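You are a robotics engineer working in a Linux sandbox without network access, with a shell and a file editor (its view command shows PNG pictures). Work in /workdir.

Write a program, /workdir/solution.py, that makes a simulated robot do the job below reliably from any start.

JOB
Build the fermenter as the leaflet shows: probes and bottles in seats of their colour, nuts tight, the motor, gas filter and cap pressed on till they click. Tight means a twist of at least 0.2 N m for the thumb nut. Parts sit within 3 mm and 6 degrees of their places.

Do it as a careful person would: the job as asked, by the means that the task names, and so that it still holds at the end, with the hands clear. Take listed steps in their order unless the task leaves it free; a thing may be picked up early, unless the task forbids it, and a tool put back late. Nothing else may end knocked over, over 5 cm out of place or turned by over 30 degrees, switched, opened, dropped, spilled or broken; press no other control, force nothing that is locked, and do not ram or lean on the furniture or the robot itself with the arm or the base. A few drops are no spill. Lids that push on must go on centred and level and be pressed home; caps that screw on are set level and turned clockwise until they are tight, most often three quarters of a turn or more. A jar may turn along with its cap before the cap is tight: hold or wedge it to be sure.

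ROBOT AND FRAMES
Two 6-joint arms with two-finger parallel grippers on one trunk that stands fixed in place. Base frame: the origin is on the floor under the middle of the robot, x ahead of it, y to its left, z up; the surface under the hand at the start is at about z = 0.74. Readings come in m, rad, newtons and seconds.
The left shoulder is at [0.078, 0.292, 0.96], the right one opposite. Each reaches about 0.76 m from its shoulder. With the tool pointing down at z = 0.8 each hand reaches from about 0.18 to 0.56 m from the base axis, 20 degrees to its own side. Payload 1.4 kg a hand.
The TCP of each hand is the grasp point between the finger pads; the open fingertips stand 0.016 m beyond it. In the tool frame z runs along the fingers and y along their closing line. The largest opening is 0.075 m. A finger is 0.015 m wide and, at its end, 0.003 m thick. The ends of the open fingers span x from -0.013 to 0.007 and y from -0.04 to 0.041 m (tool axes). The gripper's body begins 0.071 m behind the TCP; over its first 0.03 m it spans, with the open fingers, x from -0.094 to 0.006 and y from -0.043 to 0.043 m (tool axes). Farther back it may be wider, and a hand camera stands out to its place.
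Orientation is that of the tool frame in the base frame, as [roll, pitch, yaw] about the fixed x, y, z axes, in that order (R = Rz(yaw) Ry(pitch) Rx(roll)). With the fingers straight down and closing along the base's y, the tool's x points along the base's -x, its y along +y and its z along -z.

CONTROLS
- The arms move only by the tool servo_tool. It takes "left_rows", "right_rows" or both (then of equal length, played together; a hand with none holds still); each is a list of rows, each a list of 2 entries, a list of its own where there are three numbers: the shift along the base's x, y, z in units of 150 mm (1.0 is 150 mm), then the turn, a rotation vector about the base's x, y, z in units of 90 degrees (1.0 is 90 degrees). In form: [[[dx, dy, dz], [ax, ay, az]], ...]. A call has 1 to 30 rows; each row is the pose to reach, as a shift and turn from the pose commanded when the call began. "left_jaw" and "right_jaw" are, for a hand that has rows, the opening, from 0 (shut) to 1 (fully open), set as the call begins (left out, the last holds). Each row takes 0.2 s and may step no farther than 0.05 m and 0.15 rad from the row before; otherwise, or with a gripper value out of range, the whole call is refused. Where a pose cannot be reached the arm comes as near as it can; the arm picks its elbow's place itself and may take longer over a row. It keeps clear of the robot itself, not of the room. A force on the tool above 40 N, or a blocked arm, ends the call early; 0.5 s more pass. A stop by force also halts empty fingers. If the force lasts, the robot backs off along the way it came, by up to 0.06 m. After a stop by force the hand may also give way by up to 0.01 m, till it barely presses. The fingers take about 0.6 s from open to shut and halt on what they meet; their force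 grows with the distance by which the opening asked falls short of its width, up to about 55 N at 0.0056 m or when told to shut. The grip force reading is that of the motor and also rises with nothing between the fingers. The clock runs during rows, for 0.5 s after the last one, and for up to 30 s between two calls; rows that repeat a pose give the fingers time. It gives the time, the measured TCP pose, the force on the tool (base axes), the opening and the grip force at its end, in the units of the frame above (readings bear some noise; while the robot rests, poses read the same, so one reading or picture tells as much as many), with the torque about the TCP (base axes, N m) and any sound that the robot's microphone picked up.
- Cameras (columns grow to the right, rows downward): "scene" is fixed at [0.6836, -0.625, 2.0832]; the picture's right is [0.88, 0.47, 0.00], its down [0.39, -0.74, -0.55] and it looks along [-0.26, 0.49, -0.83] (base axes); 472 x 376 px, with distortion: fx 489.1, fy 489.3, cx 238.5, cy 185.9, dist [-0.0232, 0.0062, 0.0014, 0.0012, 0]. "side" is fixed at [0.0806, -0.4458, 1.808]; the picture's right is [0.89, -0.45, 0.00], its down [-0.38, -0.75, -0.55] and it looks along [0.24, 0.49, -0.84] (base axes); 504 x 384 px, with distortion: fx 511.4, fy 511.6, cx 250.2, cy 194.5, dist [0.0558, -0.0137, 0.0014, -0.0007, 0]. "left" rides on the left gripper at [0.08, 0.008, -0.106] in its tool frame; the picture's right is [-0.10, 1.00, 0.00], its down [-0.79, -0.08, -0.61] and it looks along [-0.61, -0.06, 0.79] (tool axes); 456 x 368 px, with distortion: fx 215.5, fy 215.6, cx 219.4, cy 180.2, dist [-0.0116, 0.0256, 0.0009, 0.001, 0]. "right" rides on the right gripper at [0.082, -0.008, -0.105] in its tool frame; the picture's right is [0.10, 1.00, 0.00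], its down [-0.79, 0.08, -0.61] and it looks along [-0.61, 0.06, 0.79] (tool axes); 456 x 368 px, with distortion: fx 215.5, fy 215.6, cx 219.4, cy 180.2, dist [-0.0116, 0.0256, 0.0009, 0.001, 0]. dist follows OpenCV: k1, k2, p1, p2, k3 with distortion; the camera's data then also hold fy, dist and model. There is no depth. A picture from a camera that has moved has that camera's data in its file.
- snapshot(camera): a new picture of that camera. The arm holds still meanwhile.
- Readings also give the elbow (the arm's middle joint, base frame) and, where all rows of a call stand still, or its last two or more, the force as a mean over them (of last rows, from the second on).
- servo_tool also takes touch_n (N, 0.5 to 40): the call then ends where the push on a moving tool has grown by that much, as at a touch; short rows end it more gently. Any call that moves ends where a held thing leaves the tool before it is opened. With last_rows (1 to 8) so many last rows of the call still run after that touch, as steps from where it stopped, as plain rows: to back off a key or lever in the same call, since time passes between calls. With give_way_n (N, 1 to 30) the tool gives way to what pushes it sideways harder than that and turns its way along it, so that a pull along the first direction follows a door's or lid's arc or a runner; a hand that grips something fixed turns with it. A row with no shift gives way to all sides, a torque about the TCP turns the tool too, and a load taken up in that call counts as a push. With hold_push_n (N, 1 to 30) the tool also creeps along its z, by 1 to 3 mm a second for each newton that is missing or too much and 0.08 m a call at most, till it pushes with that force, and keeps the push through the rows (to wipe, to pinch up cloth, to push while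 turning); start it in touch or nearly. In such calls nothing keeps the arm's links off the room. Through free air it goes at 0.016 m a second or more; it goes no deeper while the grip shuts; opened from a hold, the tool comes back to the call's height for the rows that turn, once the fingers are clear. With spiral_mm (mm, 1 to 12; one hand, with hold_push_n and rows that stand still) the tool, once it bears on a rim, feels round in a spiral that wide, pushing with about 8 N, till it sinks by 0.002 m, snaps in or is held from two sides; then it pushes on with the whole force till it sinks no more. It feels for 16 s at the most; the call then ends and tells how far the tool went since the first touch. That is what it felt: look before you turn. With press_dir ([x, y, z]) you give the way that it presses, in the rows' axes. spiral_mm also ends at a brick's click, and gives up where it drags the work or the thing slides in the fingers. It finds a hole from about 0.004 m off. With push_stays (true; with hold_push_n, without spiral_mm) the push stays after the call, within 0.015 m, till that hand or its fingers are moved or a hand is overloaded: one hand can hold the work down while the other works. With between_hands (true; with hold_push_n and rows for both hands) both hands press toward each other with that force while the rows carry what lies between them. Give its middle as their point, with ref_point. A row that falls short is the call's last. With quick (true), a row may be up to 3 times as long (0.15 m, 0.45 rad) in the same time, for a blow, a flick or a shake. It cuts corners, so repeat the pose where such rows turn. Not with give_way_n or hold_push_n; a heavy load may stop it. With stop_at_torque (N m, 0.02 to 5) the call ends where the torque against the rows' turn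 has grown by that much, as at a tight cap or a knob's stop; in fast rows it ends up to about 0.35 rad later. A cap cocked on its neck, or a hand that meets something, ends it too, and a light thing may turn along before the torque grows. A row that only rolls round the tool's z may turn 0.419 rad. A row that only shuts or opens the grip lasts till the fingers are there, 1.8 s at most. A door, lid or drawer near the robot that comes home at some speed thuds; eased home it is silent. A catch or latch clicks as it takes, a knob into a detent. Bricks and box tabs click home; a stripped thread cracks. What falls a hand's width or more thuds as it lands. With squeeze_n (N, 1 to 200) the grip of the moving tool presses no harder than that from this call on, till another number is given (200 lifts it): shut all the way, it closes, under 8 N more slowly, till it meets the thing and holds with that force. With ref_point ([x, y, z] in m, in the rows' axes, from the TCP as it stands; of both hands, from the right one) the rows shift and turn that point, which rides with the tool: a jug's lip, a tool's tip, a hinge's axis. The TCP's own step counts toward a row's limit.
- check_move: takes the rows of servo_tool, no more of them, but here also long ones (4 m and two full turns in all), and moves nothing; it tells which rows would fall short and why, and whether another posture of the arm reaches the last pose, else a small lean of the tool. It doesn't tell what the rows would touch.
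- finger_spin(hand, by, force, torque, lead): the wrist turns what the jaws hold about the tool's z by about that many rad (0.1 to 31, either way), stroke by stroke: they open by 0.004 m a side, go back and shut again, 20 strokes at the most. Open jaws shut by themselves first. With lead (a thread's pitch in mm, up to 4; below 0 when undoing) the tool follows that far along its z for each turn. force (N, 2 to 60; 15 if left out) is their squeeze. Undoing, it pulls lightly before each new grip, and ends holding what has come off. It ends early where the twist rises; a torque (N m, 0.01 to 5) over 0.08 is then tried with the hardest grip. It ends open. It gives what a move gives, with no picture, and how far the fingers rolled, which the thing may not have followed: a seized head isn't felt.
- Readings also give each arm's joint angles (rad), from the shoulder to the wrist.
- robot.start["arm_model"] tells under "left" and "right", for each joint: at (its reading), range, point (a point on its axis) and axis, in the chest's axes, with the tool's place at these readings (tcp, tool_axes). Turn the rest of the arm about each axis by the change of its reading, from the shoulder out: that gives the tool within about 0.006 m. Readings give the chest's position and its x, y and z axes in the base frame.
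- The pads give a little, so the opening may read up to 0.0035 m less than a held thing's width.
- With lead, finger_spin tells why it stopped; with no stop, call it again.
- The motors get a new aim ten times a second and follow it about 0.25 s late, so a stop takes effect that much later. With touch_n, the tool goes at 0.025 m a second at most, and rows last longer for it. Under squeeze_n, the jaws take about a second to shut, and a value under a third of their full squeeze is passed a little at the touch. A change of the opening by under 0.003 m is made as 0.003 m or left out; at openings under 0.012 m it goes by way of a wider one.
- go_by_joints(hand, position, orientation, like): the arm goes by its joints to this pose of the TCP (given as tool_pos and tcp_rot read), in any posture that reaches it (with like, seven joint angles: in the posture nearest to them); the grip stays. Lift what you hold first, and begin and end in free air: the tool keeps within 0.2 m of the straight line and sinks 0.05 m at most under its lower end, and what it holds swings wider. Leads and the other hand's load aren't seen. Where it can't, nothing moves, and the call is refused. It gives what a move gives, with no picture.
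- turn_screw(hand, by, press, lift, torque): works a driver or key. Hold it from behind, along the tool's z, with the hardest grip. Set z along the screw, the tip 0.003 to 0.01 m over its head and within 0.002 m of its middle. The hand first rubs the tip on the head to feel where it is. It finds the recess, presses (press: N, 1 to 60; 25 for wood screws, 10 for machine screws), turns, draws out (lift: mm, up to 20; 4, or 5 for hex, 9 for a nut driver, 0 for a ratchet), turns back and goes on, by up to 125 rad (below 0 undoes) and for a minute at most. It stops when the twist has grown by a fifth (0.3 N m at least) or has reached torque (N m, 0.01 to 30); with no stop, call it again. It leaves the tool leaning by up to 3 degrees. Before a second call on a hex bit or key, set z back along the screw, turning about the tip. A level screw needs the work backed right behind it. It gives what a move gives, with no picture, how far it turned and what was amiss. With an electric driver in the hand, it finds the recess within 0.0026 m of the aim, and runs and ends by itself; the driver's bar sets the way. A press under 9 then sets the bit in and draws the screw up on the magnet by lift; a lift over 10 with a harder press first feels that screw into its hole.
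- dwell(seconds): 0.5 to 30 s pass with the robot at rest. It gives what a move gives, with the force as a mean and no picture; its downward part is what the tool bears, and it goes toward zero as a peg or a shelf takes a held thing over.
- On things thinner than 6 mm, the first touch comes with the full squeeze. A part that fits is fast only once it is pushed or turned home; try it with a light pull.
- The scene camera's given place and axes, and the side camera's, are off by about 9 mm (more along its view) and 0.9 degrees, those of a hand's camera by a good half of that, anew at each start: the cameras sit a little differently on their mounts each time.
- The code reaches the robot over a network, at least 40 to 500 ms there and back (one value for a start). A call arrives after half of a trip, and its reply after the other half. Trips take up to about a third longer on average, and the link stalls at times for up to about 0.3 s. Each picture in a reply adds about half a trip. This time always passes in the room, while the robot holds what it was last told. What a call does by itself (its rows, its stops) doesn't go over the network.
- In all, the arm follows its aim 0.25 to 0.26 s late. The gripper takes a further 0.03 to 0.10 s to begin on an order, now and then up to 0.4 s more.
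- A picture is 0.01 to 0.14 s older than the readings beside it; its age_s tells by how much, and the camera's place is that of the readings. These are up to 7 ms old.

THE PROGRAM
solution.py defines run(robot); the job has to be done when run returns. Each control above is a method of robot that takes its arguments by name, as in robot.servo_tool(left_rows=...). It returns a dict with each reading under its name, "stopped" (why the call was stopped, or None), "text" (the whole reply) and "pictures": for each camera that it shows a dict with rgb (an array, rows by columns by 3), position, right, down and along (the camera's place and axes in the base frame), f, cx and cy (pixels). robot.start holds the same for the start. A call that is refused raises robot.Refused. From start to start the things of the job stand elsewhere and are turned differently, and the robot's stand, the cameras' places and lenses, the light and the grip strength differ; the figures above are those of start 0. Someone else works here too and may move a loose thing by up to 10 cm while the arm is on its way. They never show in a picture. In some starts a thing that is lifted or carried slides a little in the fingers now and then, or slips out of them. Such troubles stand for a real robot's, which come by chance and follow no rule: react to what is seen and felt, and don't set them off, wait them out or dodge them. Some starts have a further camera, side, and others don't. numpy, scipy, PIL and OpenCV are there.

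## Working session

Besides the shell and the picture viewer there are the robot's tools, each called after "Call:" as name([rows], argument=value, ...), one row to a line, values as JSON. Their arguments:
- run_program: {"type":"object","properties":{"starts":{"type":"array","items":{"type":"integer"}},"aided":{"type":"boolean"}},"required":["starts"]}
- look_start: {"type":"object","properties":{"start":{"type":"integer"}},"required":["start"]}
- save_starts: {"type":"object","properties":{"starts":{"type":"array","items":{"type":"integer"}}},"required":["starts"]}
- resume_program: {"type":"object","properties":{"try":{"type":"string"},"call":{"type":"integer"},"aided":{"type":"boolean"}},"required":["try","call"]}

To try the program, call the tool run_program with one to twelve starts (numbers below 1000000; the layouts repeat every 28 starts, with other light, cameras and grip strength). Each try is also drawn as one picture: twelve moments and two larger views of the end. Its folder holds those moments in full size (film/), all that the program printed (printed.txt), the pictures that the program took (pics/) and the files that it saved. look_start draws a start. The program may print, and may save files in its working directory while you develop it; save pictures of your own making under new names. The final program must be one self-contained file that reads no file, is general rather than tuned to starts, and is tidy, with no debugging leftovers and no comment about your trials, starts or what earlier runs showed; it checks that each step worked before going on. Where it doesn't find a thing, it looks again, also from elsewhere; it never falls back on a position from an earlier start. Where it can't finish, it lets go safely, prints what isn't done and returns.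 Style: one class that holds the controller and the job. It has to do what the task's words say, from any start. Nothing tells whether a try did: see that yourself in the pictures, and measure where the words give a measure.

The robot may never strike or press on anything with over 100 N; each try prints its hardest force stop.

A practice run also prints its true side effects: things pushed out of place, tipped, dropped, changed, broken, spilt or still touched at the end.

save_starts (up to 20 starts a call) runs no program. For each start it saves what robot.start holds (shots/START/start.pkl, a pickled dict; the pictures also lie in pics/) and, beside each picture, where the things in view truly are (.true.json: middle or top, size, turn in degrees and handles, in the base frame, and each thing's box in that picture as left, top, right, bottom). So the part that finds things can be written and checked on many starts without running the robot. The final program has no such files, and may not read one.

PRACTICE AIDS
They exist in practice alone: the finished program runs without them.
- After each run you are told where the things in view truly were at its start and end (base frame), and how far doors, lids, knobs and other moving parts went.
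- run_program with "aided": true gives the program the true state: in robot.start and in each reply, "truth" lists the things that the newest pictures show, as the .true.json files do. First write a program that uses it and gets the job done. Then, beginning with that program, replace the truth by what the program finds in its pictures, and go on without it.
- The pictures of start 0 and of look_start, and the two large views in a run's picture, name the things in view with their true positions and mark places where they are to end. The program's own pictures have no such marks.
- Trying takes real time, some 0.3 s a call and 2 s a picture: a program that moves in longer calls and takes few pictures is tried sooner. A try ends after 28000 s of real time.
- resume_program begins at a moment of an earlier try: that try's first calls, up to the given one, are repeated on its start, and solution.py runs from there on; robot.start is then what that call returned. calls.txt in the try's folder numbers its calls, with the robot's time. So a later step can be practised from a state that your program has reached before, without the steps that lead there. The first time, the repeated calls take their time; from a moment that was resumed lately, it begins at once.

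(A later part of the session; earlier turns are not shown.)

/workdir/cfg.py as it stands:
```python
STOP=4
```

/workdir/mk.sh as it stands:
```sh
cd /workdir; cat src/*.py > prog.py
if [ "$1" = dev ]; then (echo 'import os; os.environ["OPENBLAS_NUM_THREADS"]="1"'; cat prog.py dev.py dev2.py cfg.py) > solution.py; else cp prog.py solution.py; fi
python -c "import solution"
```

```bash
cd /workdir && cat src/h_search.py src/i_job.py
```

```text
    # ------------------------------------------------------------ finding things

    def best_view(self, arm, spots, wanted, earlier=()):
        """The high pose, unlike some earlier ones, that shows most of the wanted spots, and how well it shows each."""
        count, shoulder = 900, arm.chain.points[0]
        bearing, radius, height, twist, tilt = self.random.uniform((-1.3, 0.2, 0.98, -1.7, -0.3),
                                                                   (1.3, 0.5, 1.06, 1.7, 0.6), (count, 5)).T
        tools = pointing(bearing + twist, tilt) @ hinge((1, 0, 0), self.random.uniform(-0.4, 0.4, count))
        tools[:, :3, 3] = np.c_[shoulder[0] + radius * np.cos(bearing), shoulder[1] + radius * np.sin(bearing), height]
        reliefs = self.reliefs()
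        tools = tools[self.awkwardness(arm, tools, FULL_OPENING, reliefs, True) < 2.5]
        shown = visibility(tools @ arm.camera.local, spots, reliefs[..., 0])
        gain = shown @ wanted
        for joints in earlier:
            gain *= np.minimum(length((self.joints_for(arm, tools) - joints) * (1, 1, 1, 1, 2, 1)), 1.5)
        return tools[gain.argmax()], shown[gain.argmax()]

    def keep(self, view):
        """Keeps a view for finding things, tied to the base."""
        view.open, view.anchor = open_table(view, self.scene(view)), inverse(frame_of(self.base)) @ view.camera
        self.views = self.views[-19:] + [view]

    def observe_fingers(self, arm, view):
        fingers, palm = view.hand
        rates, spread = self.spread_in_view(arm, arm.tool, frame_of(arm.tool))
        spread += doubt(0.2, 3)
        fit = fit_shape(view, fingers, frame_of(arm.tool), spread, [(palm, frame_of(arm.tool))])
        if fit.support > 0.5:
            self.correct(rates, spread, fit)
            view.camera, view.tool = frame_of(arm.camera), inverse(arm.camera.local)

    def calibrate(self, arm):
        """Learns an arm's errors from views of its own fingers and of the base."""
        spots, earlier = np.mgrid[-0.1:0.11:0.04, -0.14:0.15:0.04, 0.05:0.06].reshape(3, -1).T, []
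        for _ in range(14):
            middle = frame_of(self.base)[:3, 3] if self.base.known else (0.38, self.random.uniform(0, 0.2), TABLE_Z)
            self.travel(arm, self.best_view(arm, middle + spots, np.ones(len(spots)), earlier)[0], FULL_OPENING)
            view = self.look(arm)
            self.observe_fingers(arm, view)
            if not self.base.known:
                self.keep(view)
                if self.locate(self.base):
                    self.observe(arm, view, self.base)
                self.base.known, self.views = self.base.seen, []
            if self.base.seen:
                self.observe(arm, view, self.trunk)
                self.keep(view)
                earlier.append(arm.joints)
            if len(earlier) == 4:
                return
        raise RuntimeError("the base is not to be seen")

    def weigh(self, thing, frame, spread):
        """Fits a thing near a pose to the kept views. Returns how well they bear it out, and the fitted pose."""
        trust = evidence = count = 0
        for view in sorted(self.views, key=lambda view: remoteness(view, thing.shape, frame)):
            if remoteness(view, thing.shape, frame) > 0.5 or count == (4 if thing.part else 8):
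                break
            to_thing = adjoint(inverse(frame))
            unsure = spread + (doubt(1.2, 4) if self.base.known else to_thing @ view.spread @ to_thing.T)
            fit = fit_shape(view, thing.shape, frame, unsure, self.scene(view, thing))
            trust, evidence = trust + fit.support * fit.evidence, evidence + fit.evidence
            count += fit.evidence > 0
            if fit.support > 0.4:
                gain = spread @ inverse(np.eye(6) + fit.information @ unsure)
                frame = frame @ pose(*(gain @ fit.pull).reshape(2, 3))
                spread = spread - 0.8 * gain @ fit.information @ spread
            if count == 2 and trust < 0.1 * evidence:
                break
        return trust / (evidence + 4), frame

    def candidates(self, thing):
        """Poses at which a thing may be, with the node that each rests on and how unsure it is."""
        part = thing.part
        if part and part.hangs and self.rack.known:
            for berth in self.rack_berths(thing):
                yield self.rack, frame_of(berth), doubt((1, 1, 0.3), (15, 15, 0), pose(UP * part.hangs))
        taken, reach = self.reliefs(self.trunk)[..., 0] > TABLE_Z + MM, (5, 5, 0.2) if part else (15, 25, 0)
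        if thing is self.leaflet:
            taken[:map_cells(apply(frame_of(self.base), self.base.shape.high))[0]] = True
        for attitude in [np.eye(4)] + (part.lies if part else []):
            turns = attitude[2, 2] < 0.9 or thing.name == "head"
            headings = np.arange(0, 360, 6) if turns else np.zeros(1) if part else np.arange(-24, 25, 3)
            spread = doubt(reach, (0, 0, 60 * (len(headings) > 1)), inverse(attitude))
            for frame in likely_places(self.views, thing.shape, attitude, headings * DEG, taken, 5):
                yield self.base if self.base.known else None, frame, spread

    def locate(self, thing):
        """Looks for a thing in the kept views."""
        for view in self.views:
            view.camera = frame_of(self.base) @ view.anchor
        best = Record(score=0)
        for parent, frame, spread in self.candidates(thing):
            score, frame = self.weigh(thing, frame, spread)
            if score > best.score:
                best = Record(score=score, parent=parent, frame=frame, spread=spread)
            if score > 0.6 and thing is not self.leaflet:
                break
        if best.score > 0.42:
            self.attach(thing, best.parent, inverse(frame_of(best.parent)) @ best.frame,
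                        best.spread * (4 if thing is self.base else 1))
            thing.known, thing.play = True, best.spread if thing.part else None
            for view in self.views:
                view.open = np.minimum(view.open, open_table(view, [(thing.shape, best.frame)]))
        return thing.known

    def locate_all(self):
        missing = [thing for name in SEARCH_ORDER for thing in self.things if thing.name == name and not thing.known]
        return all([self.locate(thing) for thing in missing])

    def survey(self, middle, extent):
        """Looks over the table from ever new places, around a point first, until everything is found."""
        (x0, y0), (x1, y1) = WORK_AREA
        spots = np.mgrid[x0:x1:0.025, y0:y1:0.025, TABLE_Z + 0.012:1].reshape(3, -1).T
        wanted = 1 / (1 + length((spots - middle)[:, :2] / extent) ** 6)
        for view in self.views:
            wanted *= 1 - 0.6 * visibility(view.camera[None], spots, self.reliefs()[..., 0])[0]
        next_try = 0.45 * wanted.sum()
        for count in range(30):
            wanted *= heights_at(self.reliefs()[..., 3], spots) < spots[:, 2]
            offers = [(arm, *self.best_view(arm, spots, wanted)) for arm in self.arms if not arm.held]
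            arm, tool, shown = max(offers, key=lambda offer: offer[2] @ wanted / (1 + offer[0].parked))
            self.travel(arm, tool, FULL_OPENING)
            self.keep(self.look(arm))
            wanted *= 1 - 0.7 * shown
            if wanted.sum() < next_try or count % 6 == 5:
                next_try = 0.55 * wanted.sum()
                if self.locate_all():
                    return

    # ------------------------------------------------------------ planning

    def named(self, name):
        return next(thing for thing in self.things if thing.name == name)

    def home_berth(self, thing):
        part = thing.part
        return make_berth(self.named(part.parent), part.seat, part.gates, part.clear, home=True)

    def rack_berths(self, thing):
        taken = [other.local[1, 3] for other in self.parts if other.known and other.parent is self.rack]
        holes = [hole * MM for hole in ([WIDE_HOLE] if thing.name == "stirrer" else RACK_HOLES)]
        gates = [(height, RACK_TOP * MM) for height, _ in thing.part.gates]
        return [make_berth(self.rack, (0, hole, RACK_TOP * MM - thing.part.hangs), gates)
                for hole in holes if all(abs(hole - y) > 20 * MM for y in taken)]

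    def table_berths(self, thing, reliefs):
        """Free places on the table: some between the arms and some near the thing."""
        seats = self.random.uniform((-0.16, -0.55, 0), (0.2, 0.55, 0), (1500, 3))
        spots, radius = apply(frame_of(self.base), seats), thing.shape.high[0]
        rim = np.array([(*polar(radius * share, angle), 0) for share in (0.5, 1) for angle in range(0, 360, 30)])
        free = heights_at(reliefs[..., -1], spots[:, None] + rim).max(1) < TABLE_Z + MM
        free &= seats[:, 0] - radius > -0.18
        shared = np.max([length(spots - arm.chain.points[0]) for arm in self.arms], 0)
        berths = []
        for distance, count in ((shared, 10), (length(spots - frame_of(thing)[:3, 3]), 5)):
            for _ in range(count):
                if free.any():
                    seat = seats[np.where(free, distance, np.inf).argmin()]
                    free &= length(seats - seat) > 0.04
                    berths.append(make_berth(self.base, seat))
        return berths

    def handling_costs(self, arm, frame, holds, spins, rise, opening, reliefs):
        """The cost of holding a part at a pose and above it, for each hold and each spin about its axis."""
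        tools = (frame @ hinge(UP, spins) @ holds[:, None]).reshape(-1, 4, 4)
        costs = np.zeros(len(tools))
        for lift in (rise, 0, rise / 2):
            left = np.isfinite(costs)
            if left.any():
                costs[left] = np.maximum(costs[left], self.awkwardness(arm, lifted(tools[left], lift), opening, reliefs))
        return costs.reshape(len(holds), -1)

    def berthing_costs(self, arm, thing, berth, holds, reliefs):
        spins = SPINS[:1] if berth.home and thing.name == "head" else SPINS
        opening = thing.part.width + thing.part.release
        drop = thing.part.drop * berth.home
        return self.handling_costs(arm, raised(frame_of(berth), 2 * drop), holds, spins, berth.rise - 2 * drop, opening, reliefs)

    def rise_from_rest(self, thing):
        """How far a thing has to be lifted to come clear of where it rests."""
        frame = frame_of(thing)
        if thing.parent is self.rack:
            return thing.part.hangs + 12 * MM
        home = self.home_berth(thing)
        if length((frame - frame_of(home))[:2, 3]) < 10 * MM:
            return home.rise
        return 40 * MM

    def plan(self, thing):
        """The arm, the hold, its spin and the berth for a thing's next move: home, or where it can be taken anew."""
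        part, frame, reliefs = thing.part, frame_of(thing), self.reliefs(thing)
        spins, opening = SPINS[:1] if thing.name == "head" else SPINS, part.width + part.spare
        holds, drawbacks = grips(part, frame[2, 2] < 0.7)
        takes = [drawbacks[:, None] + self.handling_costs(arm, frame, holds, spins, self.rise_from_rest(thing), opening,
                                                          reliefs) for arm in self.arms]

        def best_move(berth):
            costs = np.array(takes)
            for arm, cost in zip(self.arms, costs):
                usable = np.isfinite(cost).any(1)
                if usable.any():
                    cost[usable] += self.berthing_costs(arm, thing, berth, holds[usable], reliefs).min(1)[:, None]
            side, hold, spin = np.unravel_index(costs.argmin(), costs.shape)
            return Record(cost=costs.min(), arm=self.arms[side], hold=holds[hold], spin=spins[spin], berth=berth)

        home = self.home_berth(thing)
        best = best_move(home)
        if best.cost > DETOUR_COST + 3:
            anew, drawbacks = grips(part, False)
            onward = [drawbacks + self.berthing_costs(arm, thing, home, anew, reliefs).min(1) for arm in self.arms]
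            for berth in self.rack_berths(thing) if part.hangs else self.table_berths(thing, reliefs):
                if best.cost < np.min(takes) + np.min(onward) + DETOUR_COST:
                    break
                move = best_move(berth)
                move.cost += DETOUR_COST + min(
                    (self.handling_costs(arm, frame_of(berth), anew, spins, berth.rise, opening, reliefs).min(1) + cost).min()
                    for arm, cost in zip(self.arms, onward))
                best = min(best, move, key=lambda move: move.cost)
        require(np.isfinite(best.cost), "no arm can take it")
        return best

    # ------------------------------------------------------------ taking and putting

    def take(self, arm, thing, hold, spin):
        part, rise = thing.part, self.rise_from_rest(thing)

        def goal(lift=0.0):
            return lifted(frame_of(thing) @ hinge(UP, spin) @ hold, lift)

        def miss(tool):
            return apply(tool - goal(), PINCH)[:2]

        over = apply(frame_of(thing), thing.shape.skin)[:, 2].max() - apply(goal(), PINCH)[2] + 14 * MM
        self.travel(arm, goal(over + 25 * MM), part.width + part.spare)
        self.look(arm)
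        require(thing.seen, "it is not where it was")
        if part.spare < 10 * MM:
            self.slide(arm, goal(over + 3 * MM))
            self.look(arm)
            self.steer(arm, miss, 0.5 * MM)
        self.slide(arm, goal(), 7 * MM)
        self.steer(arm, miss, 0.8 * MM)
        self.set_jaws(arm, 0, part.squeeze)
        require(-4.5 * MM < arm.opening - part.width < 3 * MM and arm.opening > 0.7 * MM, "the fingers missed it")
        slip = pose(-PINCH) @ inverse(frame_of(arm.tool)) @ goal() @ pose(PINCH)
        local = pose(PINCH + slip[:3, 3] * (1, 0, 1), rotation_vector(slip) * (0, 1, 0)) @ pose(-PINCH) @ inverse(hold)
        pinch = inverse(local) @ pose(PINCH)
        self.attach(thing, arm.tool, local, doubt(0.7, 25, pinch))
        arm.held, thing.play = thing, doubt((3, 0.5, 3), (30, 90, 30), pinch)
        self.slide(arm, lifted(frame_of(arm.tool), rise), 15 * MM, free=False)

    def check_hold(self, arm):
        require(arm.opening > max(arm.held.part.width - 5 * MM, 0.7 * MM), "it slipped out of the fingers")
        self.look(arm)

    def put(self, arm, berth):
        thing, part = arm.held, arm.held.part
        self.check_hold(arm)
        costs = self.berthing_costs(arm, thing, berth, inverse(thing.local)[None], self.reliefs())[0]
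        require(np.isfinite(costs.min()), "it can't be put there as it is held")
        berth.spin = SPINS[costs.argmin()]
        self.travel(arm, self.tool_over(berth, thing, berth.rise))
        self.check_hold(arm)
        for height, entry in berth.gates:
            self.enter(arm, berth, height, entry)
        drop = part.drop * berth.home
        self.slide(arm, self.tool_over(berth, thing, drop), 8 * MM, free=False)
        if not drop:
            self.press(arm, part.push if berth.home else 2)
            require(self.place_in(berth, thing)[2] < 2.5 * MM, "it did not go all the way down")
        self.let_go(arm, berth.parent)

    def tool_over(self, berth, thing, lift):
        return frame_of(berth) @ pose(UP * lift, UP * berth.spin) @ inverse(thing.local)

    def place_in(self, berth, thing):
        return (inverse(frame_of(berth)) @ frame_of(thing))[:3, 3]

    def enter(self, arm, berth, height, entry):
        """Gets the held part through a narrow place. The wrist aims it, then the shoulder alone dips it, since
        the other joints stick exactly where they are. If it lands on the rim, places around are tried."""
        thing = arm.held
        keyed = berth.home and thing.name == "head"

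        def miss(tool):
            place = inverse(frame_of(berth)) @ tool @ thing.local
            landing = apply(place, UP * height) - sweep * (place[2, 3] - entry) / sweep[2]
            return np.r_[landing[:2] - aside, [0.08 * rotation_vector(place)[2]] * keyed]

        for count, aside in enumerate(TRIALS):
            self.slide(arm, self.tool_over(berth, thing, entry + 5 * MM))
            if self.place_in(berth, thing)[2] < entry + 1.5 * MM:
                self.slide(arm, self.tool_over(berth, thing, entry + 8 * MM))
            sweep = joint_rates(arm.chain, arm.joints, apply(thing.local, UP * height))[SHOULDER, :3]
            if count % 3 < 2 - (count > 2):
                self.steer(arm, miss, 0.6 * MM, WRIST[:2 + keyed])
                self.check_hold(arm)
            self.steer(arm, miss, 0.2 * MM, WRIST[:2 + keyed])
            self.dip(arm, (entry - 7 * MM - self.place_in(berth, thing)[2]) / sweep[2])
            if self.place_in(berth, thing)[2] < entry - 2.5 * MM:
                return
        raise RuntimeError("it would not go in")

    def dip(self, arm, angle):
        aims = np.tile(arm.joints + self.bias(arm, arm.joints), (6, 1))
        aims[:, SHOULDER] += arm.lag[0, SHOULDER] + angle * np.array([0.3, 0.6, 0.8, 1, 1, 1])
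        self.play(arm, aims)

    def press(self, arm, force):
        """Pushes the held part straight down, harder and harder up to a force. Returns whether it clicked."""
        for push in np.linspace(0, force, int(force / 9) + 2)[1:]:
            rates = joint_rates(arm.chain, arm.joints, PINCH)
            ways = np.clip(np.linalg.solve(rates.T, (0, 0, -1, 0, 0, 0)), -1, 1)
            aim = arm.joints + self.bias(arm, arm.joints, push) + ways * np.where(ways > 0, *arm.lag)
            clicked = "click" in self.play(arm, [*np.linspace(arm.aim, aim, 4)[1:], aim])
            if clicked:
                break
        self.play(arm, np.linspace(arm.aim, arm.joints, 3)[1:])
        return clicked

    def let_go(self, arm, parent):
        thing, part = arm.held, arm.held.part
        local = inverse(frame_of(parent)) @ frame_of(thing)
        self.set_jaws(arm, part.width + part.release)
        if part.drop:
            local = raised(local, -part.drop)
        arm.held, thing.play = None, doubt(3, (30, 30, 30 * (thing.name == "head")), pose(UP * part.pinch))
        self.attach(thing, parent, local, thing.play / 4)
        self.slide(arm, raised(frame_of(arm.tool), thing.shape.height - part.pinch + 35 * MM), free=False)
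        self.look(arm)

    # ------------------------------------------------------------ the job

    def fit(self, thing):
        while not thing.done:
            move = self.plan(thing)
            self.take(move.arm, thing, move.hold, move.spin)
            self.put(move.arm, move.berth)
            thing.done = move.berth.home

    def prepare(self):
        for arm in self.arms:
            self.fall_in_step(arm)
            tool = frame_of(arm.tool)
            if tool[2, 3] < 0.98:
                self.slide(arm, raised(tool, 0.99 - tool[2, 3]), 25 * MM)
        for arm in self.arms:
            self.calibrate(arm)
        self.locate(self.rack)
        self.locate(self.leaflet)
        self.survey(frame_of(self.base)[:3, 3], (0.33, 0.62))

    def assemble(self):
        for thing in self.parts:
            self.fit(thing)

    def build(self):
        self.prepare()
        self.assemble()


def run(robot):
    Builder(robot).build()
```

```bash
cd /workdir && cat dev.py dev2.py ed.py ov.py off.py fake.py lay.py t.py
```

```text
# ================= development wrapper
import pickle, time, traceback, sys, os
np.set_printoptions(precision=1, suppress=True, linewidth=200)
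cv2.setNumThreads(1)
TRUE={'vessel':'culture vessel','cage':'baffle cage','ring':'sealing ring','head':'fermenter head','nut':'thumb nut','stirrer':'stirrer','green tube':'green gas tube','black tube':'black sampling tube','blue probe':'blue acidity probe','yellow probe':'yellow temperature probe','motor':'stirrer motor','condenser':'red condenser','filter':'gas filter','acid bottle':'acid bottle','alkali bottle':'alkali bottle','vial':'inoculum vial'}
D=Record(calls=0,pics=0,t=0,fits=[],log=None,last=None,reply=None,depth=0)
def say(*a):
    print(f'[{D.calls} p{D.pics} {D.t:.0f}s c{time.process_time():.0f}]'+' '*D.depth,*a,file=D.log,flush=True)
class Spy:
    def __init__(s,r): s.r=r; s.start=r.start; s.Refused=r.Refused
    def __getattr__(s,n):
        def f(**k):
            D.calls+=1
            try: o=getattr(s.r,n)(**k)
            except s.Refused as e: say('REFUSED',n,e); raise
            D.t=o.get('time_s',D.t)
            if n=='snapshot': D.pics+=1; D.last=o
            else:
                D.reply=o
                odd=[(x,o[x]) for x in o if not x.startswith(('left_','right_','chest','left joints allow','right joints allow')) and x not in('text','time_s','pictures','truth') and o[x] is not None]
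                if odd: say('REPLY',str(odd)[:300])
                pickle.dump((D.calls,n,k,{x:v for x,v in o.items() if x not in('pictures','text')}),D.cf); D.cf.flush()
            return o
        return f
def patch(name):
    def deco(g):
        old=getattr(Builder,name,None)
        if old: setattr(Builder,name,lambda s,*a,**k:g(old,s,*a,**k))
    return deco
@patch('observe')
def _(old,s,arm,view,thing,*a,**k):
    f0=frame_of(thing); c0=view.camera; sp=s.spread_in_view(arm,thing,f0)[1]
    fit=old(s,arm,view,thing,*a,**k); D.fits.append(dict(name=thing.name,i=s.things.index(thing),f0=f0,c0=c0,spread=sp,play=thing.play,fit=fit)); return fit
@patch('look')
def _(old,s,arm,*a,**k):
    D.fits=[]
    try: return old(s,arm,*a,**k)
    finally:
        p=dict(D.last['pictures'][arm.name]); p['rgb']=cv2.imencode('.png',np.asarray(p['rgb'],np.uint8))[1]
        pickle.dump(dict(n=D.pics,call=D.calls,arm=arm.name,pic=p,camera=frame_of(arm.camera),tool=frame_of(arm.tool),opening=arm.opening,joints=arm.joints,held=arm.held and s.things.index(arm.held),things=[(t.name,frame_of(t),t.known) for t in s.things],fits=D.fits,truth=D.last.get('truth')),D.lf); D.lf.flush()
        say('look',arm.name[0],' '.join(f"{f['name'][:6]}:{f['fit'].support:.2f}/{f['fit'].evidence:.0f}/{getattr(f['fit'],'shift',0):.1f}" for f in D.fits if f['fit'].evidence))
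@patch('weigh')
def _(old,s,thing,*a):
    r=old(s,thing,*a); D.w.append(f'{r[0]:.2f}@{r[1][0,3]*1e3:.0f},{r[1][1,3]*1e3:.0f}'); return r
@patch('locate')
def _(old,s,thing,*a,**k):
    D.w=[]; r=old(s,thing,*a,**k); c=apply(frame_of(thing),(0,0,thing.shape.height/2))
    e=[c-np.array(t['centre']) for t in D.truth if t['name']==TRUE.get(thing.name)]
    say('locate',thing.name,r,*D.w,'err',min(e,key=length)*1e3 if e and r else ''); return r
def dump(s,name):
    d=dict(s.__dict__); d.pop('robot'); d['views']=[]; pickle.dump((d,D.calls,D.pics),open(name,'wb'))
#DEV2
def run(robot):
    D.log=open('log.txt','w'); D.lf=open('looks.pkl','wb'); D.cf=open('calls.pkl','wb')
    st=int(os.getcwd().split('start')[-1].split('_')[0]); D.start=st; sys.path.append('/workdir'); from lay import truth; D.truth=truth(st%28)
    D.B=np.array([t for t in D.truth if 'yellow' in t['name']][0]['centre'])+(-.10025,.24835,-.09)
    try:
        if robot.start.get('time_s',1)>0.5:
            s=Builder.__new__(Builder); d,D.calls,D.pics=pickle.load(open(open('/workdir/resume.txt').read().strip(),'rb')); s.__dict__.update(d); s.robot=Spy(robot)
            for t,p in zip(s.parts,LEAFLET): t.part=p
            for t in s.things: t.shape=SHAPES[t.name]
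            resumed(s)
        else:
            s=Builder(Spy(robot)); s.build()
    except SystemExit: pass
    except Exception: say(traceback.format_exc()); print(traceback.format_exc()[-700:])
    import resource; say('END mem',resource.getrusage(0).ru_maxrss//1000)
def tr(s,thing):
    T=[t for t in (D.last.get('truth') or []) if t['name']==TRUE.get(thing.name)]
    if not T: return ''
    c=apply(frame_of(thing),(0,0,thing.shape.height/2)); t=min(T,key=lambda t:length(c-t['centre']))
    return f"TRUE {(np.array(t['handles'][0] if thing.name=='head' and 0 else t['centre'])-D.B)*1e3} z {np.array(t['foot_top_z'])*1e3-740} tilt {t['tilt']} yaw {t['yaw']} est {apply(inverse(frame_of(s.base)),c)*1e3}"
def att(T): z=T[:3,2]; return f'{T[:3,3]*1e3} tilt {np.arccos(-z[2])/DEG:.0f} hd {np.arctan2(-T[0,1],T[1,1])/DEG:.0f}'
def six(T): return f'{T[:3,3]*1e3}{rotation_vector(T)*1e3}'
def arm_state(a): return f'op {a.opening*1e3:.1f} F {np.array(a.force)} M {a.moment}'
@patch('survey')
def _(old,s,*a):
    r=old(s,*a)
    for a in s.arms: say(a.name,'off',a.offsets*1e3,'stand',(apply(a.stand.local,a.chain.points[0])-a.chain.points[0])*1e3,rotation_vector(a.stand.local)*1e3,'flange',six(a.flange.local),'lag',a.lag.ravel()*1e3)
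    say('base',six(frame_of(s.base)),'rack',s.rack.local[:3,3]*1e3,'leaflet',six(s.leaflet.local)); return r
@patch('fit')
def _(old,s,thing):
    if thing.done: return
    i=s.parts.index(thing); dump(s,f'state{i}.pkl'); say('==== STEP',i,thing.name)
    if i>=STOP: raise SystemExit
    return old(s,thing)
@patch('plan')
def _(old,s,thing,*a):
    m=old(s,thing,*a); say('plan',m.arm.name,f'cost {m.cost:.1f}',att(frame_of(thing)@hinge(UP,m.spin)@m.hold),'home' if m.berth.home else frame_of(m.berth)[:3,3]*1e3); return m
@patch('slide')
def _(old,s,arm,goal,*a,**k):
    r=old(s,arm,goal,*a,**k); say(' slide err',(frame_of(arm.tool)-goal)[:3,3]*1e3,arm_state(arm)); return r
@patch('cross')
def _(old,s,arm,goal,*a,**k):
    r=old(s,arm,goal,*a,**k); say(' cross',arm.name[0],att(goal),'err',(frame_of(arm.tool)-goal)[:3,3]*1e3); return r
@patch('steer')
def _(old,s,arm,miss,*a,**k):
    m=miss(frame_of(arm.tool)); c=D.calls; r=old(s,arm,miss,*a,**k); say(' steer',m*1e3,'->',miss(frame_of(arm.tool))*1e3,D.calls-c); return r
@patch('set_jaws')
def _(old,s,arm,*a,**k):
    r=old(s,arm,*a,**k); say(' jaws',a[:1],arm_state(arm),D.reply[arm.name+'_finger_force']); return r
@patch('put')
def _(old,s,arm,berth,*a): D.berth=berth; return old(s,arm,berth,*a)
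def inb(s,t): P=inverse(frame_of(D.berth))@frame_of(t); return f'in berth {P[:3,3]*1e3} axis {P[:2,2]*1e3}'
@patch('dip')
def _(old,s,arm,*a):
    q=arm.joints; r=old(s,arm,*a); say(' dip',inb(s,arm.held),'gates',np.array([e for _,e in D.berth.gates])*1e3,'dq',(arm.joints-q)*1e3,arm_state(arm)); return r
@patch('press')
def _(old,s,arm,*a):
    r=old(s,arm,*a); say(' press',a,r,inb(s,arm.held) if arm.held else '',arm_state(arm)); return r
@patch('check_hold')
def _(old,s,arm,*a):
    t=arm.held; l=t.local; r=old(s,arm,*a); say(' hold moved',six(pose(-PINCH)@t.local@inverse(l)@pose(PINCH)),tr(s,t)); return r
@patch('let_go')
def _(old,s,arm,*a):
    t=arm.held; r=old(s,arm,*a); say(' LET GO',t.name,t.seen,inb(s,t),tr(s,t)); return r
def resumed(s): s.assemble()
import re,glob
def find(key):
    r=[p for p in sorted(glob.glob('/workdir/src/*.py')) if key in open(p).read()]
    assert len(r)==1,(key,r); return r[0]
def rep(a,b,n=1):
    p=find(a); s=open(p).read(); assert s.count(a)==n,(a,s.count(a)); open(p,'w').write(s.replace(a,b))
def span(name,ind):
    key=f'\n{ind}def {name}('; p=find(key); s=open(p).read(); a=s.index(key)+1
    m=re.search(r'\n\n+'+(' {0,4}' if ind else '')+r'\S',s[a:]); b=a+m.start()+1 if m else len(s)
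    return p,s,a,b
def put(code,after=None):
    """replace (or insert after) functions"""
    code=code.strip('\n'); ind='    ' if code.startswith(' ') else ''
    for part in re.split(r'\n\n+(?='+ind+'def )',code):
        name=re.match(r'\s*def (\w+)',part).group(1)
        try: p,s,a,b=span(name,ind); s=s[:a]+part+'\n'+s[b:]
        except AssertionError: p,s,a,b=span(after,ind); s=s[:b]+('\n' if ind else '\n\n')+part+'\n'+s[b:]
        open(p,'w').write(s); after=name
def cut(name,ind='    '):
    p,s,a,b=span(name,ind); open(p,'w').write(s[:a].rstrip('\n')+'\n'+s[b:])
"""ov.py run 'idx list' cols scale [crop cx,cy,w,h in flipped px] [raw]"""
import sys,pickle,glob
from prog import *
from tools import up,grid,label
def looks(d):
    d=glob.glob(f'runs/{d}*')[0] if not d.startswith('runs') else d
    f=open(d+'/looks.pkl','rb'); L={}
    while 1:
        try: l=pickle.load(f)
        except Exception: return L
        L[l['n']]=l
def mkview(l):
    p=dict(l['pic']); p['rgb']=cv2.imdecode(p['rgb'],1); v=make_view(p); v.camera=l['camera']; v.tool=inverse(l['camera'])@l['tool']; v.hand=finger_shape(l['opening']),palm_shape(l['opening']); return v
def draw(l,s,raw=False,crop=None):
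    v=mkview(l); im=np.ascontiguousarray(up((v.rgb[...,::-1]*300).clip(0,255).astype(np.uint8),s))
    sc=[(SHAPES[n],f) for n,f,k in l['things'] if k]+[(h,l['tool']) for h in v.hand]
    if not raw:
        for i,(sh,f) in enumerate(sc):
            e=visible_edges(v,sh,f,sc[:i]+sc[i+1:])
            for x,y in (e.pixels+.5)*s-.5: cv2.circle(im,(round(x),round(y)),1 if s>2.5 else 0,(0,255,0) if i<len(sc)-2 else (255,0,255),-1)
    im=im[::-1,::-1]
    if crop: x,y,w,h=crop; im=im[int(max(0,y-h/2)*s):int((y+h/2)*s),int(max(0,x-w/2)*s):int((x+w/2)*s)]
    return label(im,l['n'])
if __name__=='__main__':
    L=looks(sys.argv[1]); s=float(sys.argv[4]); crop=[eval(a) for a in sys.argv[5:] if ',' in a]
    cv2.imwrite('v/a.png',grid([draw(L[i],s,'raw' in sys.argv,crop and crop[0]) for i in eval(sys.argv[2]) if i in L],int(sys.argv[3])))
from ov import *
from lay import truth
import time
np.set_printoptions(precision=1,suppress=True,linewidth=200)
def builder(run,upto,lo=0):
    L=looks(run); st=int(run.split('start')[-1])%28
    b=Builder(Record(start=pickle.load(open(f'shots/{st}/start.pkl','rb'))))
    last=L[max(L)]; b.base.local=last['things'][1][1]; b.base.known=True; b.trunk.local=last['things'][0][1].copy(); b.trunk.local[2,3]=TABLE_Z
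    for n,l in L.items():
        if lo<n<=upto and l['things'][1][2]:
            v=mkview(l); v.camera=b.base.local@inverse(l['things'][1][1])@v.camera; v.n=n; b.keep(v)
    return b,L
def show(b,L,v,s,**k):
    l=dict(L[v.n]); l['tool']=v.camera@v.tool; l['camera']=v.camera; l['things']=[(t.name,frame_of(t),t.known) for t in b.things]; return draw(l,s,**k)
"""offline planner smoke test: fake.py 'range(28)'"""
import os; os.environ["OPENBLAS_NUM_THREADS"]="1"
import sys,pickle,time,traceback
from prog import *
from lay import truth
np.set_printoptions(precision=1,suppress=True,linewidth=200)
TRUE={'vessel':'culture vessel','cage':'baffle cage','ring':'sealing ring','head':'fermenter head','nut':'thumb nut','stirrer':'stirrer','green tube':'green gas tube','black tube':'black sampling tube','blue probe':'blue acidity probe','yellow probe':'yellow temperature probe','motor':'stirrer motor','condenser':'red condenser','filter':'gas filter','acid bottle':'acid bottle','alkali bottle':'alkali bottle','vial':'inoculum vial'}
class Fake:
    class Refused(Exception): pass
    def __init__(s,st):
        s.start=pickle.load(open(f'shots/{st}/start.pkl','rb')); s.ch={h:make_chain(s.start['arm_model'][h],s.start['chest position']) for h in HANDS}
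        s.q={h:s.ch[h].at.copy() for h in HANDS}; s.aim=dict(s.q); s.op={h:.075 for h in HANDS}; s.t=0; s.n=0; s.m=0
    def reply(s):
        o=dict(stopped=None,text='click',time_s=s.t); s.n+=1
        for h in HANDS:
            T=forward(s.ch[h],s.q[h]); o.update({h+'_tool_pos':T[:3,3],h+'_tcp_rot':Rotation.from_matrix(T[:3,:3]).as_euler('xyz'),h+'_joint angles':np.insert(s.q[h],2,0),h+'_opening':s.op[h],h+'_ft_force':[0,0,0],h+'_moment':[0,0,0]})
        return o
    def go_by_joints(s,hand,position,orientation,like=None):
        s.aim[hand]=backward(s.ch[hand],pose(position,Rotation.from_euler('xyz',orientation).as_matrix())); return s.reply()
    def servo_tool(s,**k):
        for h in HANDS:
            if h+'_rows' in k:
                T0=P=forward(s.ch[h],s.aim[h]); assert 1<=len(k[h+'_rows'])<=30
                for d,w in k[h+'_rows']:
                    T=pose(T0[:3,3]+np.array(d)*.15,pose(turn=np.array(w)*np.pi/2)[:3,:3]@T0[:3,:3]); S=inverse(P)@T; P=T; m=3 if k.get('quick') else 1
                    assert length(S[:3,3])<=.05*m and length(rotation_vector(S))<=.15*m
                    s.aim[h]=backward(s.ch[h],T); s.q[h]=np.clip(s.q[h],s.aim[h]-FRICTION_LAG,s.aim[h]+FRICTION_LAG); s.t+=.2
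                if h+'_jaw' in k: s.op[h]=k[h+'_jaw']*.075 or s.width
        s.t+=.8; return s.reply()
class B(Builder):
    pics=0; worst=0
    def look(s,arm,*a,**k):
        s.pics+=1
        for t in s.things: t.seen=True; t.missed=False
    def bias(s,arm,joints,*a,**k): return 0*joints
    def press(s,*a): return True
    def tighten(s,thing): s.note+=s.tight_note(thing)
    def tight_note(s,thing):
        if not hasattr(s,'plan_stroke'): return ''
        m=s.plan_stroke(thing); return f'T{m.arm.name[0]}{m.angle/DEG:.0f}'
    def glide(s,arm,path,stride,opening=None,*a,**k):
        if stride>.03:
            h=s.hazard(arm,even_rows(arm.chain,[arm.joints,*path],.01),max(arm.opening,opening or 0),s.reliefs(),True).max()
            if h>=20: s.note+=f'!{h:.0f}'
        return super().glide(arm,path,stride,opening,*a,**k)
    def plan(s,thing,*a):
        s.robot.width=thing.part.width; s.note+=' '+thing.name[:3]; m=super().plan(thing,*a); s.note+=f"{m.arm.name[0].upper()}{np.arccos(-m.hold[2,2])/DEG:.0f}:{m.cost:.0f}{'' if m.berth.home else '>'}"; return m
def setup(st):
    b=B(Fake(st)); b.note=''; T=truth(st); B0=np.array([t for t in T if 'yellow' in t['name']][0]['centre'])+(-.10025,.24835,-.09)
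    b.base.local=pose(B0); b.attach(b.rack,b.base,pose((.10025,-.24835,0)),0); b.attach(b.leaflet,b.base,pose((.245,.07 if st!=3 and max(t['centre'][0]-B0[0] for t in T if t['centre'][1]>B0[1])<.2 else 0,0)),0)
    b.base.known=b.rack.known=b.leaflet.known=True
    for p in sorted(b.parts,key=lambda p:p.name in('motor','cap','filter')):
        t=next((t for t in T if t['name']==TRUE.get(p.name)),None)
        if t:
            T.remove(t); F=pose((*t['centre'][:2],t['foot_top_z'][0]))
            if p.name=='head': F=F@hinge(UP,(t['yaw']+90)*DEG)@pose((-.0136,0,0))
            if t['tilt']>45: F=F@hinge(UP,1.)@p.part.lies[0]
        else:
            R=b.reliefs()[...,-1]
            while 1:
                F=pose(B0+b.random.uniform((-.17,-.5,0),(.2,.1,0)))
                if heights_at(R,F[:3,3]+np.array([[.015,0,0],[-.015,0,0],[0,.015,0],[0,-.015,0]])).max()<.741: break
        par=b.rack if F[2,3]>.75 and F[2,2]>.9 else b.base; b.attach(p,par,inverse(frame_of(par))@F,0); p.known=True
    return b
if __name__=='__main__':
  for st in eval(sys.argv[1]):
    b=setup(st); t0=time.time()
    for p in b.parts:
        try: b.fit(p)
        except RuntimeError as e:
            b.note+=f' FAIL({e})'; h=b.home_berth(p); b.attach(p,h.parent,h.local,0); p.done=True
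            for a in b.arms: a.held=None
    print(st,frame_of(b.base)[:2,3]*1e3,f'{b.robot.t:.0f}s {b.robot.n}c {b.pics}p cpu{time.time()-t0:.0f}',b.note,flush=True)
import json,glob,numpy as np
def truth(s):
    T=[]
    for f in glob.glob(f'/workdir/shots/{s}/pics/*.true.json'):
        for t in json.load(open(f))['things']:
            if not any(u['name']==t['name'] and u['centre']==t['centre'] for u in T): T.append(t)
    return T
if __name__=='__main__':
    import cv2
    im=np.full((420,1700,3),255,np.uint8)
    for s in range(28):
        T=truth(s); Y=[t for t in T if 'yellow' in t['name']][0]['centre']; B=np.array(Y[:2])+(-.10025,.24835)
        for t in T:
            c={'cul':(255,0,0),'baf':(128,128,128),'sea':(0,0,255),'fer':(0,160,0),'sti':(255,0,255)}.get(t['name'][:3],(0,0,0))
            if any(k in t['name'] for k in('probe','tube','cond')): continue
            x,y=t['centre'][:2]
            cv2.circle(im,(int(450-y*500),int(420-x*500)),2,c,-1); cv2.circle(im,(int(1280-(y-B[1])*500),int(420-(x-B[0]+.38)*500)),2,c,-1)
    cv2.rectangle(im,(450-420,420-390),(450+330,420-75),(0,200,200)); cv2.rectangle(im,(1280-67,420-239),(1280+67,420-146),(0,200,200))
    cv2.imwrite('v/a.png',im)
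    for s in range(12): print(s, sorted((t['name'],t['centre']) for t in truth(s))[:1], sorted((t['name'],t['centre']) for t in truth(s+28))[:1])
from fake import *
for st in range(28):
    b=setup(st)
    for p in b.parts:
        if p.name not in('nut','stirrer','vial','acid bottle','alkali bottle'): continue
        for q in b.parts: q.known=q.name not in('motor','cap','filter','vessel','cage','ring','head') and (p.name=='nut' or q.name!='nut')
        F=frame_of(p); holds,dr=grips(p.part,F[2,2]<.7); R=b.reliefs(p)
        c=min((dr[:,None]+b.handling_costs(a,F,holds,SPINS,.04,p.part.width+.018,R)).min() for a in b.arms)
        if c<10: continue
        out=[]
        for roll in (0,10,20,30,45):
            best=(np.inf,)
            ch=list(itertools.product(range(-50,71,5),{roll,-roll}))
            H=np.array([pose((0,0,p.part.pinch))@hinge((1,0,0),r*DEG)@pointing(0,t*DEG)@pose(-PINCH) for t,r in ch])
            for a in b.arms:
                sp=np.arange(0,360,7.5)*DEG; C=b.handling_costs(a,raised(F,.013*np.sin(roll*DEG)),H,sp,.03,p.part.width+.010,R); i,j=np.unravel_index(C.argmin(),C.shape)
                best=min(best,(round(C.min(),1),a.name[0],ch[i],int(sp[j]/DEG),int(np.isfinite(C).sum())))
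            out.append(' '.join(map(str,best)))
        print(st,p.name,F[:2,3]*1e3,p.local[:2,3]*1e3,round(c),'|',' | '.join(out),flush=True)
```

```bash
cd /workdir && echo 'STOP=7' > cfg.py && ./mk.sh dev
```

```text
(no output)
```

Call:
run_program(starts=[27,3], aided=true)

```text
start 27: the program ran to its end; ended at 368 s after 189 calls; force stops 0; side effects: ferm nut0 is still touched; picture: runs/015_start27/film.png
truly, at the start (base frame, m): culture vessel middle [0.474, 0.375, 0.792], turned 167.0 degrees; baffle cage middle [0.458, 0.646, 0.784], turned 73.0 degrees; sealing ring middle [0.285, 0.407, 0.748], turned -105.0 degrees; fermenter head middle [0.244, 0.606, 0.755], turned 104.0 degrees; stirrer middle [0.499, -0.052, 0.812], turned -142.0 degrees; blue acidity probe middle [0.431, -0.188, 0.83], turned -90.0 degrees; yellow temperature probe middle [0.431, -0.098, 0.83], turned -90.0 degrees; black sampling tube middle [0.431, -0.278, 0.823], turned -90.0 degrees; green gas tube middle [0.431, -0.143, 0.827], turned -90.0 degrees; red condenser middle [0.431, -0.233, 0.886], turned -90.0 degrees; acid bottle middle [0.3, -0.106, 0.778], turned -97.0 degrees; alkali bottle middle [0.226, -0.327, 0.778], turned 76.0 degrees; inoculum vial middle [0.323, -0.277, 0.772], turned -83.0 degrees; thumb nut middle [0.334, -0.048, 0.749], turned 143.0 degrees; thumb nut middle [0.176, 0.092, 0.749], turned -102.0 degrees; thumb nut middle [0.235, -0.091, 0.749], turned 170.0 degrees
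truly, at the end (base frame, m): culture vessel middle [0.331, 0.152, 0.807], turned 134.0 degrees; baffle cage middle [0.33, 0.154, 0.804], turned -49.0 degrees; sealing ring middle [0.331, 0.151, 0.856], turned 179.0 degrees; fermenter head middle [0.344, 0.15, 0.879], turned -90.0 degrees; stirrer middle [0.499, -0.052, 0.812], turned -142.0 degrees; blue acidity probe middle [0.431, -0.188, 0.83], turned -90.0 degrees; yellow temperature probe middle [0.431, -0.098, 0.83], turned -90.0 degrees; black sampling tube middle [0.431, -0.278, 0.823], turned -90.0 degrees; green gas tube middle [0.431, -0.143, 0.827], turned -90.0 degrees; red condenser middle [0.431, -0.233, 0.886], turned -90.0 degrees; acid bottle middle [0.3, -0.106, 0.778], turned -97.0 degrees; alkali bottle middle [0.226, -0.327, 0.778], turned 76.0 degrees; inoculum vial middle [0.323, -0.277, 0.772], turned -83.0 degrees; thumb nut middle [0.409, 0.15, 0.891], turned -112.0 degrees; thumb nut middle [0.176, 0.092, 0.749], turned -102.0 degrees; thumb nut middle [0.235, -0.091, 0.749], turned 170.0 degrees
  File "solution.py", line 1509, in <lambda>
    if old: setattr(Builder,name,lambda s,*a,**k:g(old,s,*a,**k))
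                                                 ~^^^^^^^^^^^^^^
  File "solution.py", line 1584, in _
    def _(old,s,arm,berth,*a): D.berth=berth; return old(s,arm,berth,*a)
                                                     ~~~^^^^^^^^^^^^^^^^
  File "solution.py", line 1386, in put
    require(self.place_in(berth, thing)[2] < 2.5 * MM, "it did not go all the way down")
    ~~~~~~~^^^^^^^^^^^^^^^^^^^^^^^^^^^^^^^^^^^^^^^^^^^^^^^^^^^^^^^^^^^^^^^^^^^^^^^^^^^^^
  File "solution.py", line 813, in require
    raise RuntimeError(complaint)
RuntimeError: it did not go all the way down

start 3: the program ran to its end; ended at 152 s after 61 calls; force stops 0; side effects: none; picture: runs/015_start3/film.png
truly, at the start (base frame, m): culture vessel middle [0.451, 0.312, 0.792], turned -94.0 degrees; baffle cage middle [0.654, 0.393, 0.784], turned 46.0 degrees; sealing ring middle [0.251, 0.277, 0.748], turned -91.0 degrees; fermenter head middle [0.342, 0.495, 0.755], turned -155.0 degrees; stirrer middle [0.531, -0.095, 0.812], turned -7.0 degrees; blue acidity probe middle [0.481, -0.288, 0.83], turned -90.0 degrees; yellow temperature probe middle [0.481, -0.198, 0.83], turned -90.0 degrees; black sampling tube middle [0.481, -0.378, 0.823], turned -90.0 degrees; green gas tube middle [0.481, -0.243, 0.827], turned -90.0 degrees; red condenser middle [0.481, -0.333, 0.886], turned -90.0 degrees; acid bottle middle [0.345, -0.217, 0.778], turned -15.0 degrees; alkali bottle middle [0.588, -0.374, 0.778], turned 67.0 degrees; inoculum vial middle [0.528, -0.011, 0.772], turned -175.0 degrees; thumb nut middle [0.311, -0.375, 0.749], turned 180.0 degrees; thumb nut middle [0.214, 0.047, 0.749], turned -164.0 degrees; thumb nut middle [0.237, -0.067,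 0.749], turned 0.0 degrees
truly, at the end (base frame, m): culture vessel middle [0.463, 0.426, 0.792], turned -83.0 degrees; baffle cage middle [0.654, 0.393, 0.784], turned 46.0 degrees; sealing ring middle [0.251, 0.277, 0.748], turned -91.0 degrees; fermenter head middle [0.341, 0.496, 0.755], turned -156.0 degrees; stirrer middle [0.531, -0.095, 0.812], turned -7.0 degrees; blue acidity probe middle [0.481, -0.288, 0.83], turned -90.0 degrees; yellow temperature probe middle [0.481, -0.198, 0.83], turned -90.0 degrees; black sampling tube middle [0.481, -0.378, 0.823], turned -90.0 degrees; green gas tube middle [0.481, -0.243, 0.827], turned -90.0 degrees; red condenser middle [0.481, -0.333, 0.886], turned -90.0 degrees; acid bottle middle [0.345, -0.217, 0.778], turned -15.0 degrees; alkali bottle middle [0.588, -0.374, 0.778], turned 67.0 degrees; inoculum vial middle [0.528, -0.011, 0.772], turned -175.0 degrees; thumb nut middle [0.311, -0.375, 0.749], turned 180.0 degrees; thumb nut middle [0.214, 0.047, 0.749], turned -164.0 degrees; thumb nut middle [0.237, -0.067, 0.749], turned 0.0 degrees
t(goal),'err',(frame_of(arm.tool)-goal)[:3,3]*1e3); return r
  File "solution.py", line 1114, in cross
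    self.glide(arm, [*up[1:i + 1], *down[j::-1]], 35 * MM, opening)
    ~~~~~~~~~~^^^^^^^^^^^^^^^^^^^^^^^^^^^^^^^^^^^^^^^^^^^^^^^^^^^^^
  File "solution.py", line 1003, in glide
    self.play(arm, [*aims, aims[-1], aims[-1], centred[-1]], opening)
    ~~~~~~~~~^^^^^^^^^^^^^^^^^^^^^^^^^^^^^^^^^^^^^^^^^^^^^^^^^^^^^^^^
  File "solution.py", line 977, in play
    raise RuntimeError(f"the {arm.name} arm was stopped: {reply['stopped'] or 'out of reach'}")
RuntimeError: the left arm was stopped: stopped in row 6 (left hand): the held thing left the tool; the commanded pose is now the measured one
```

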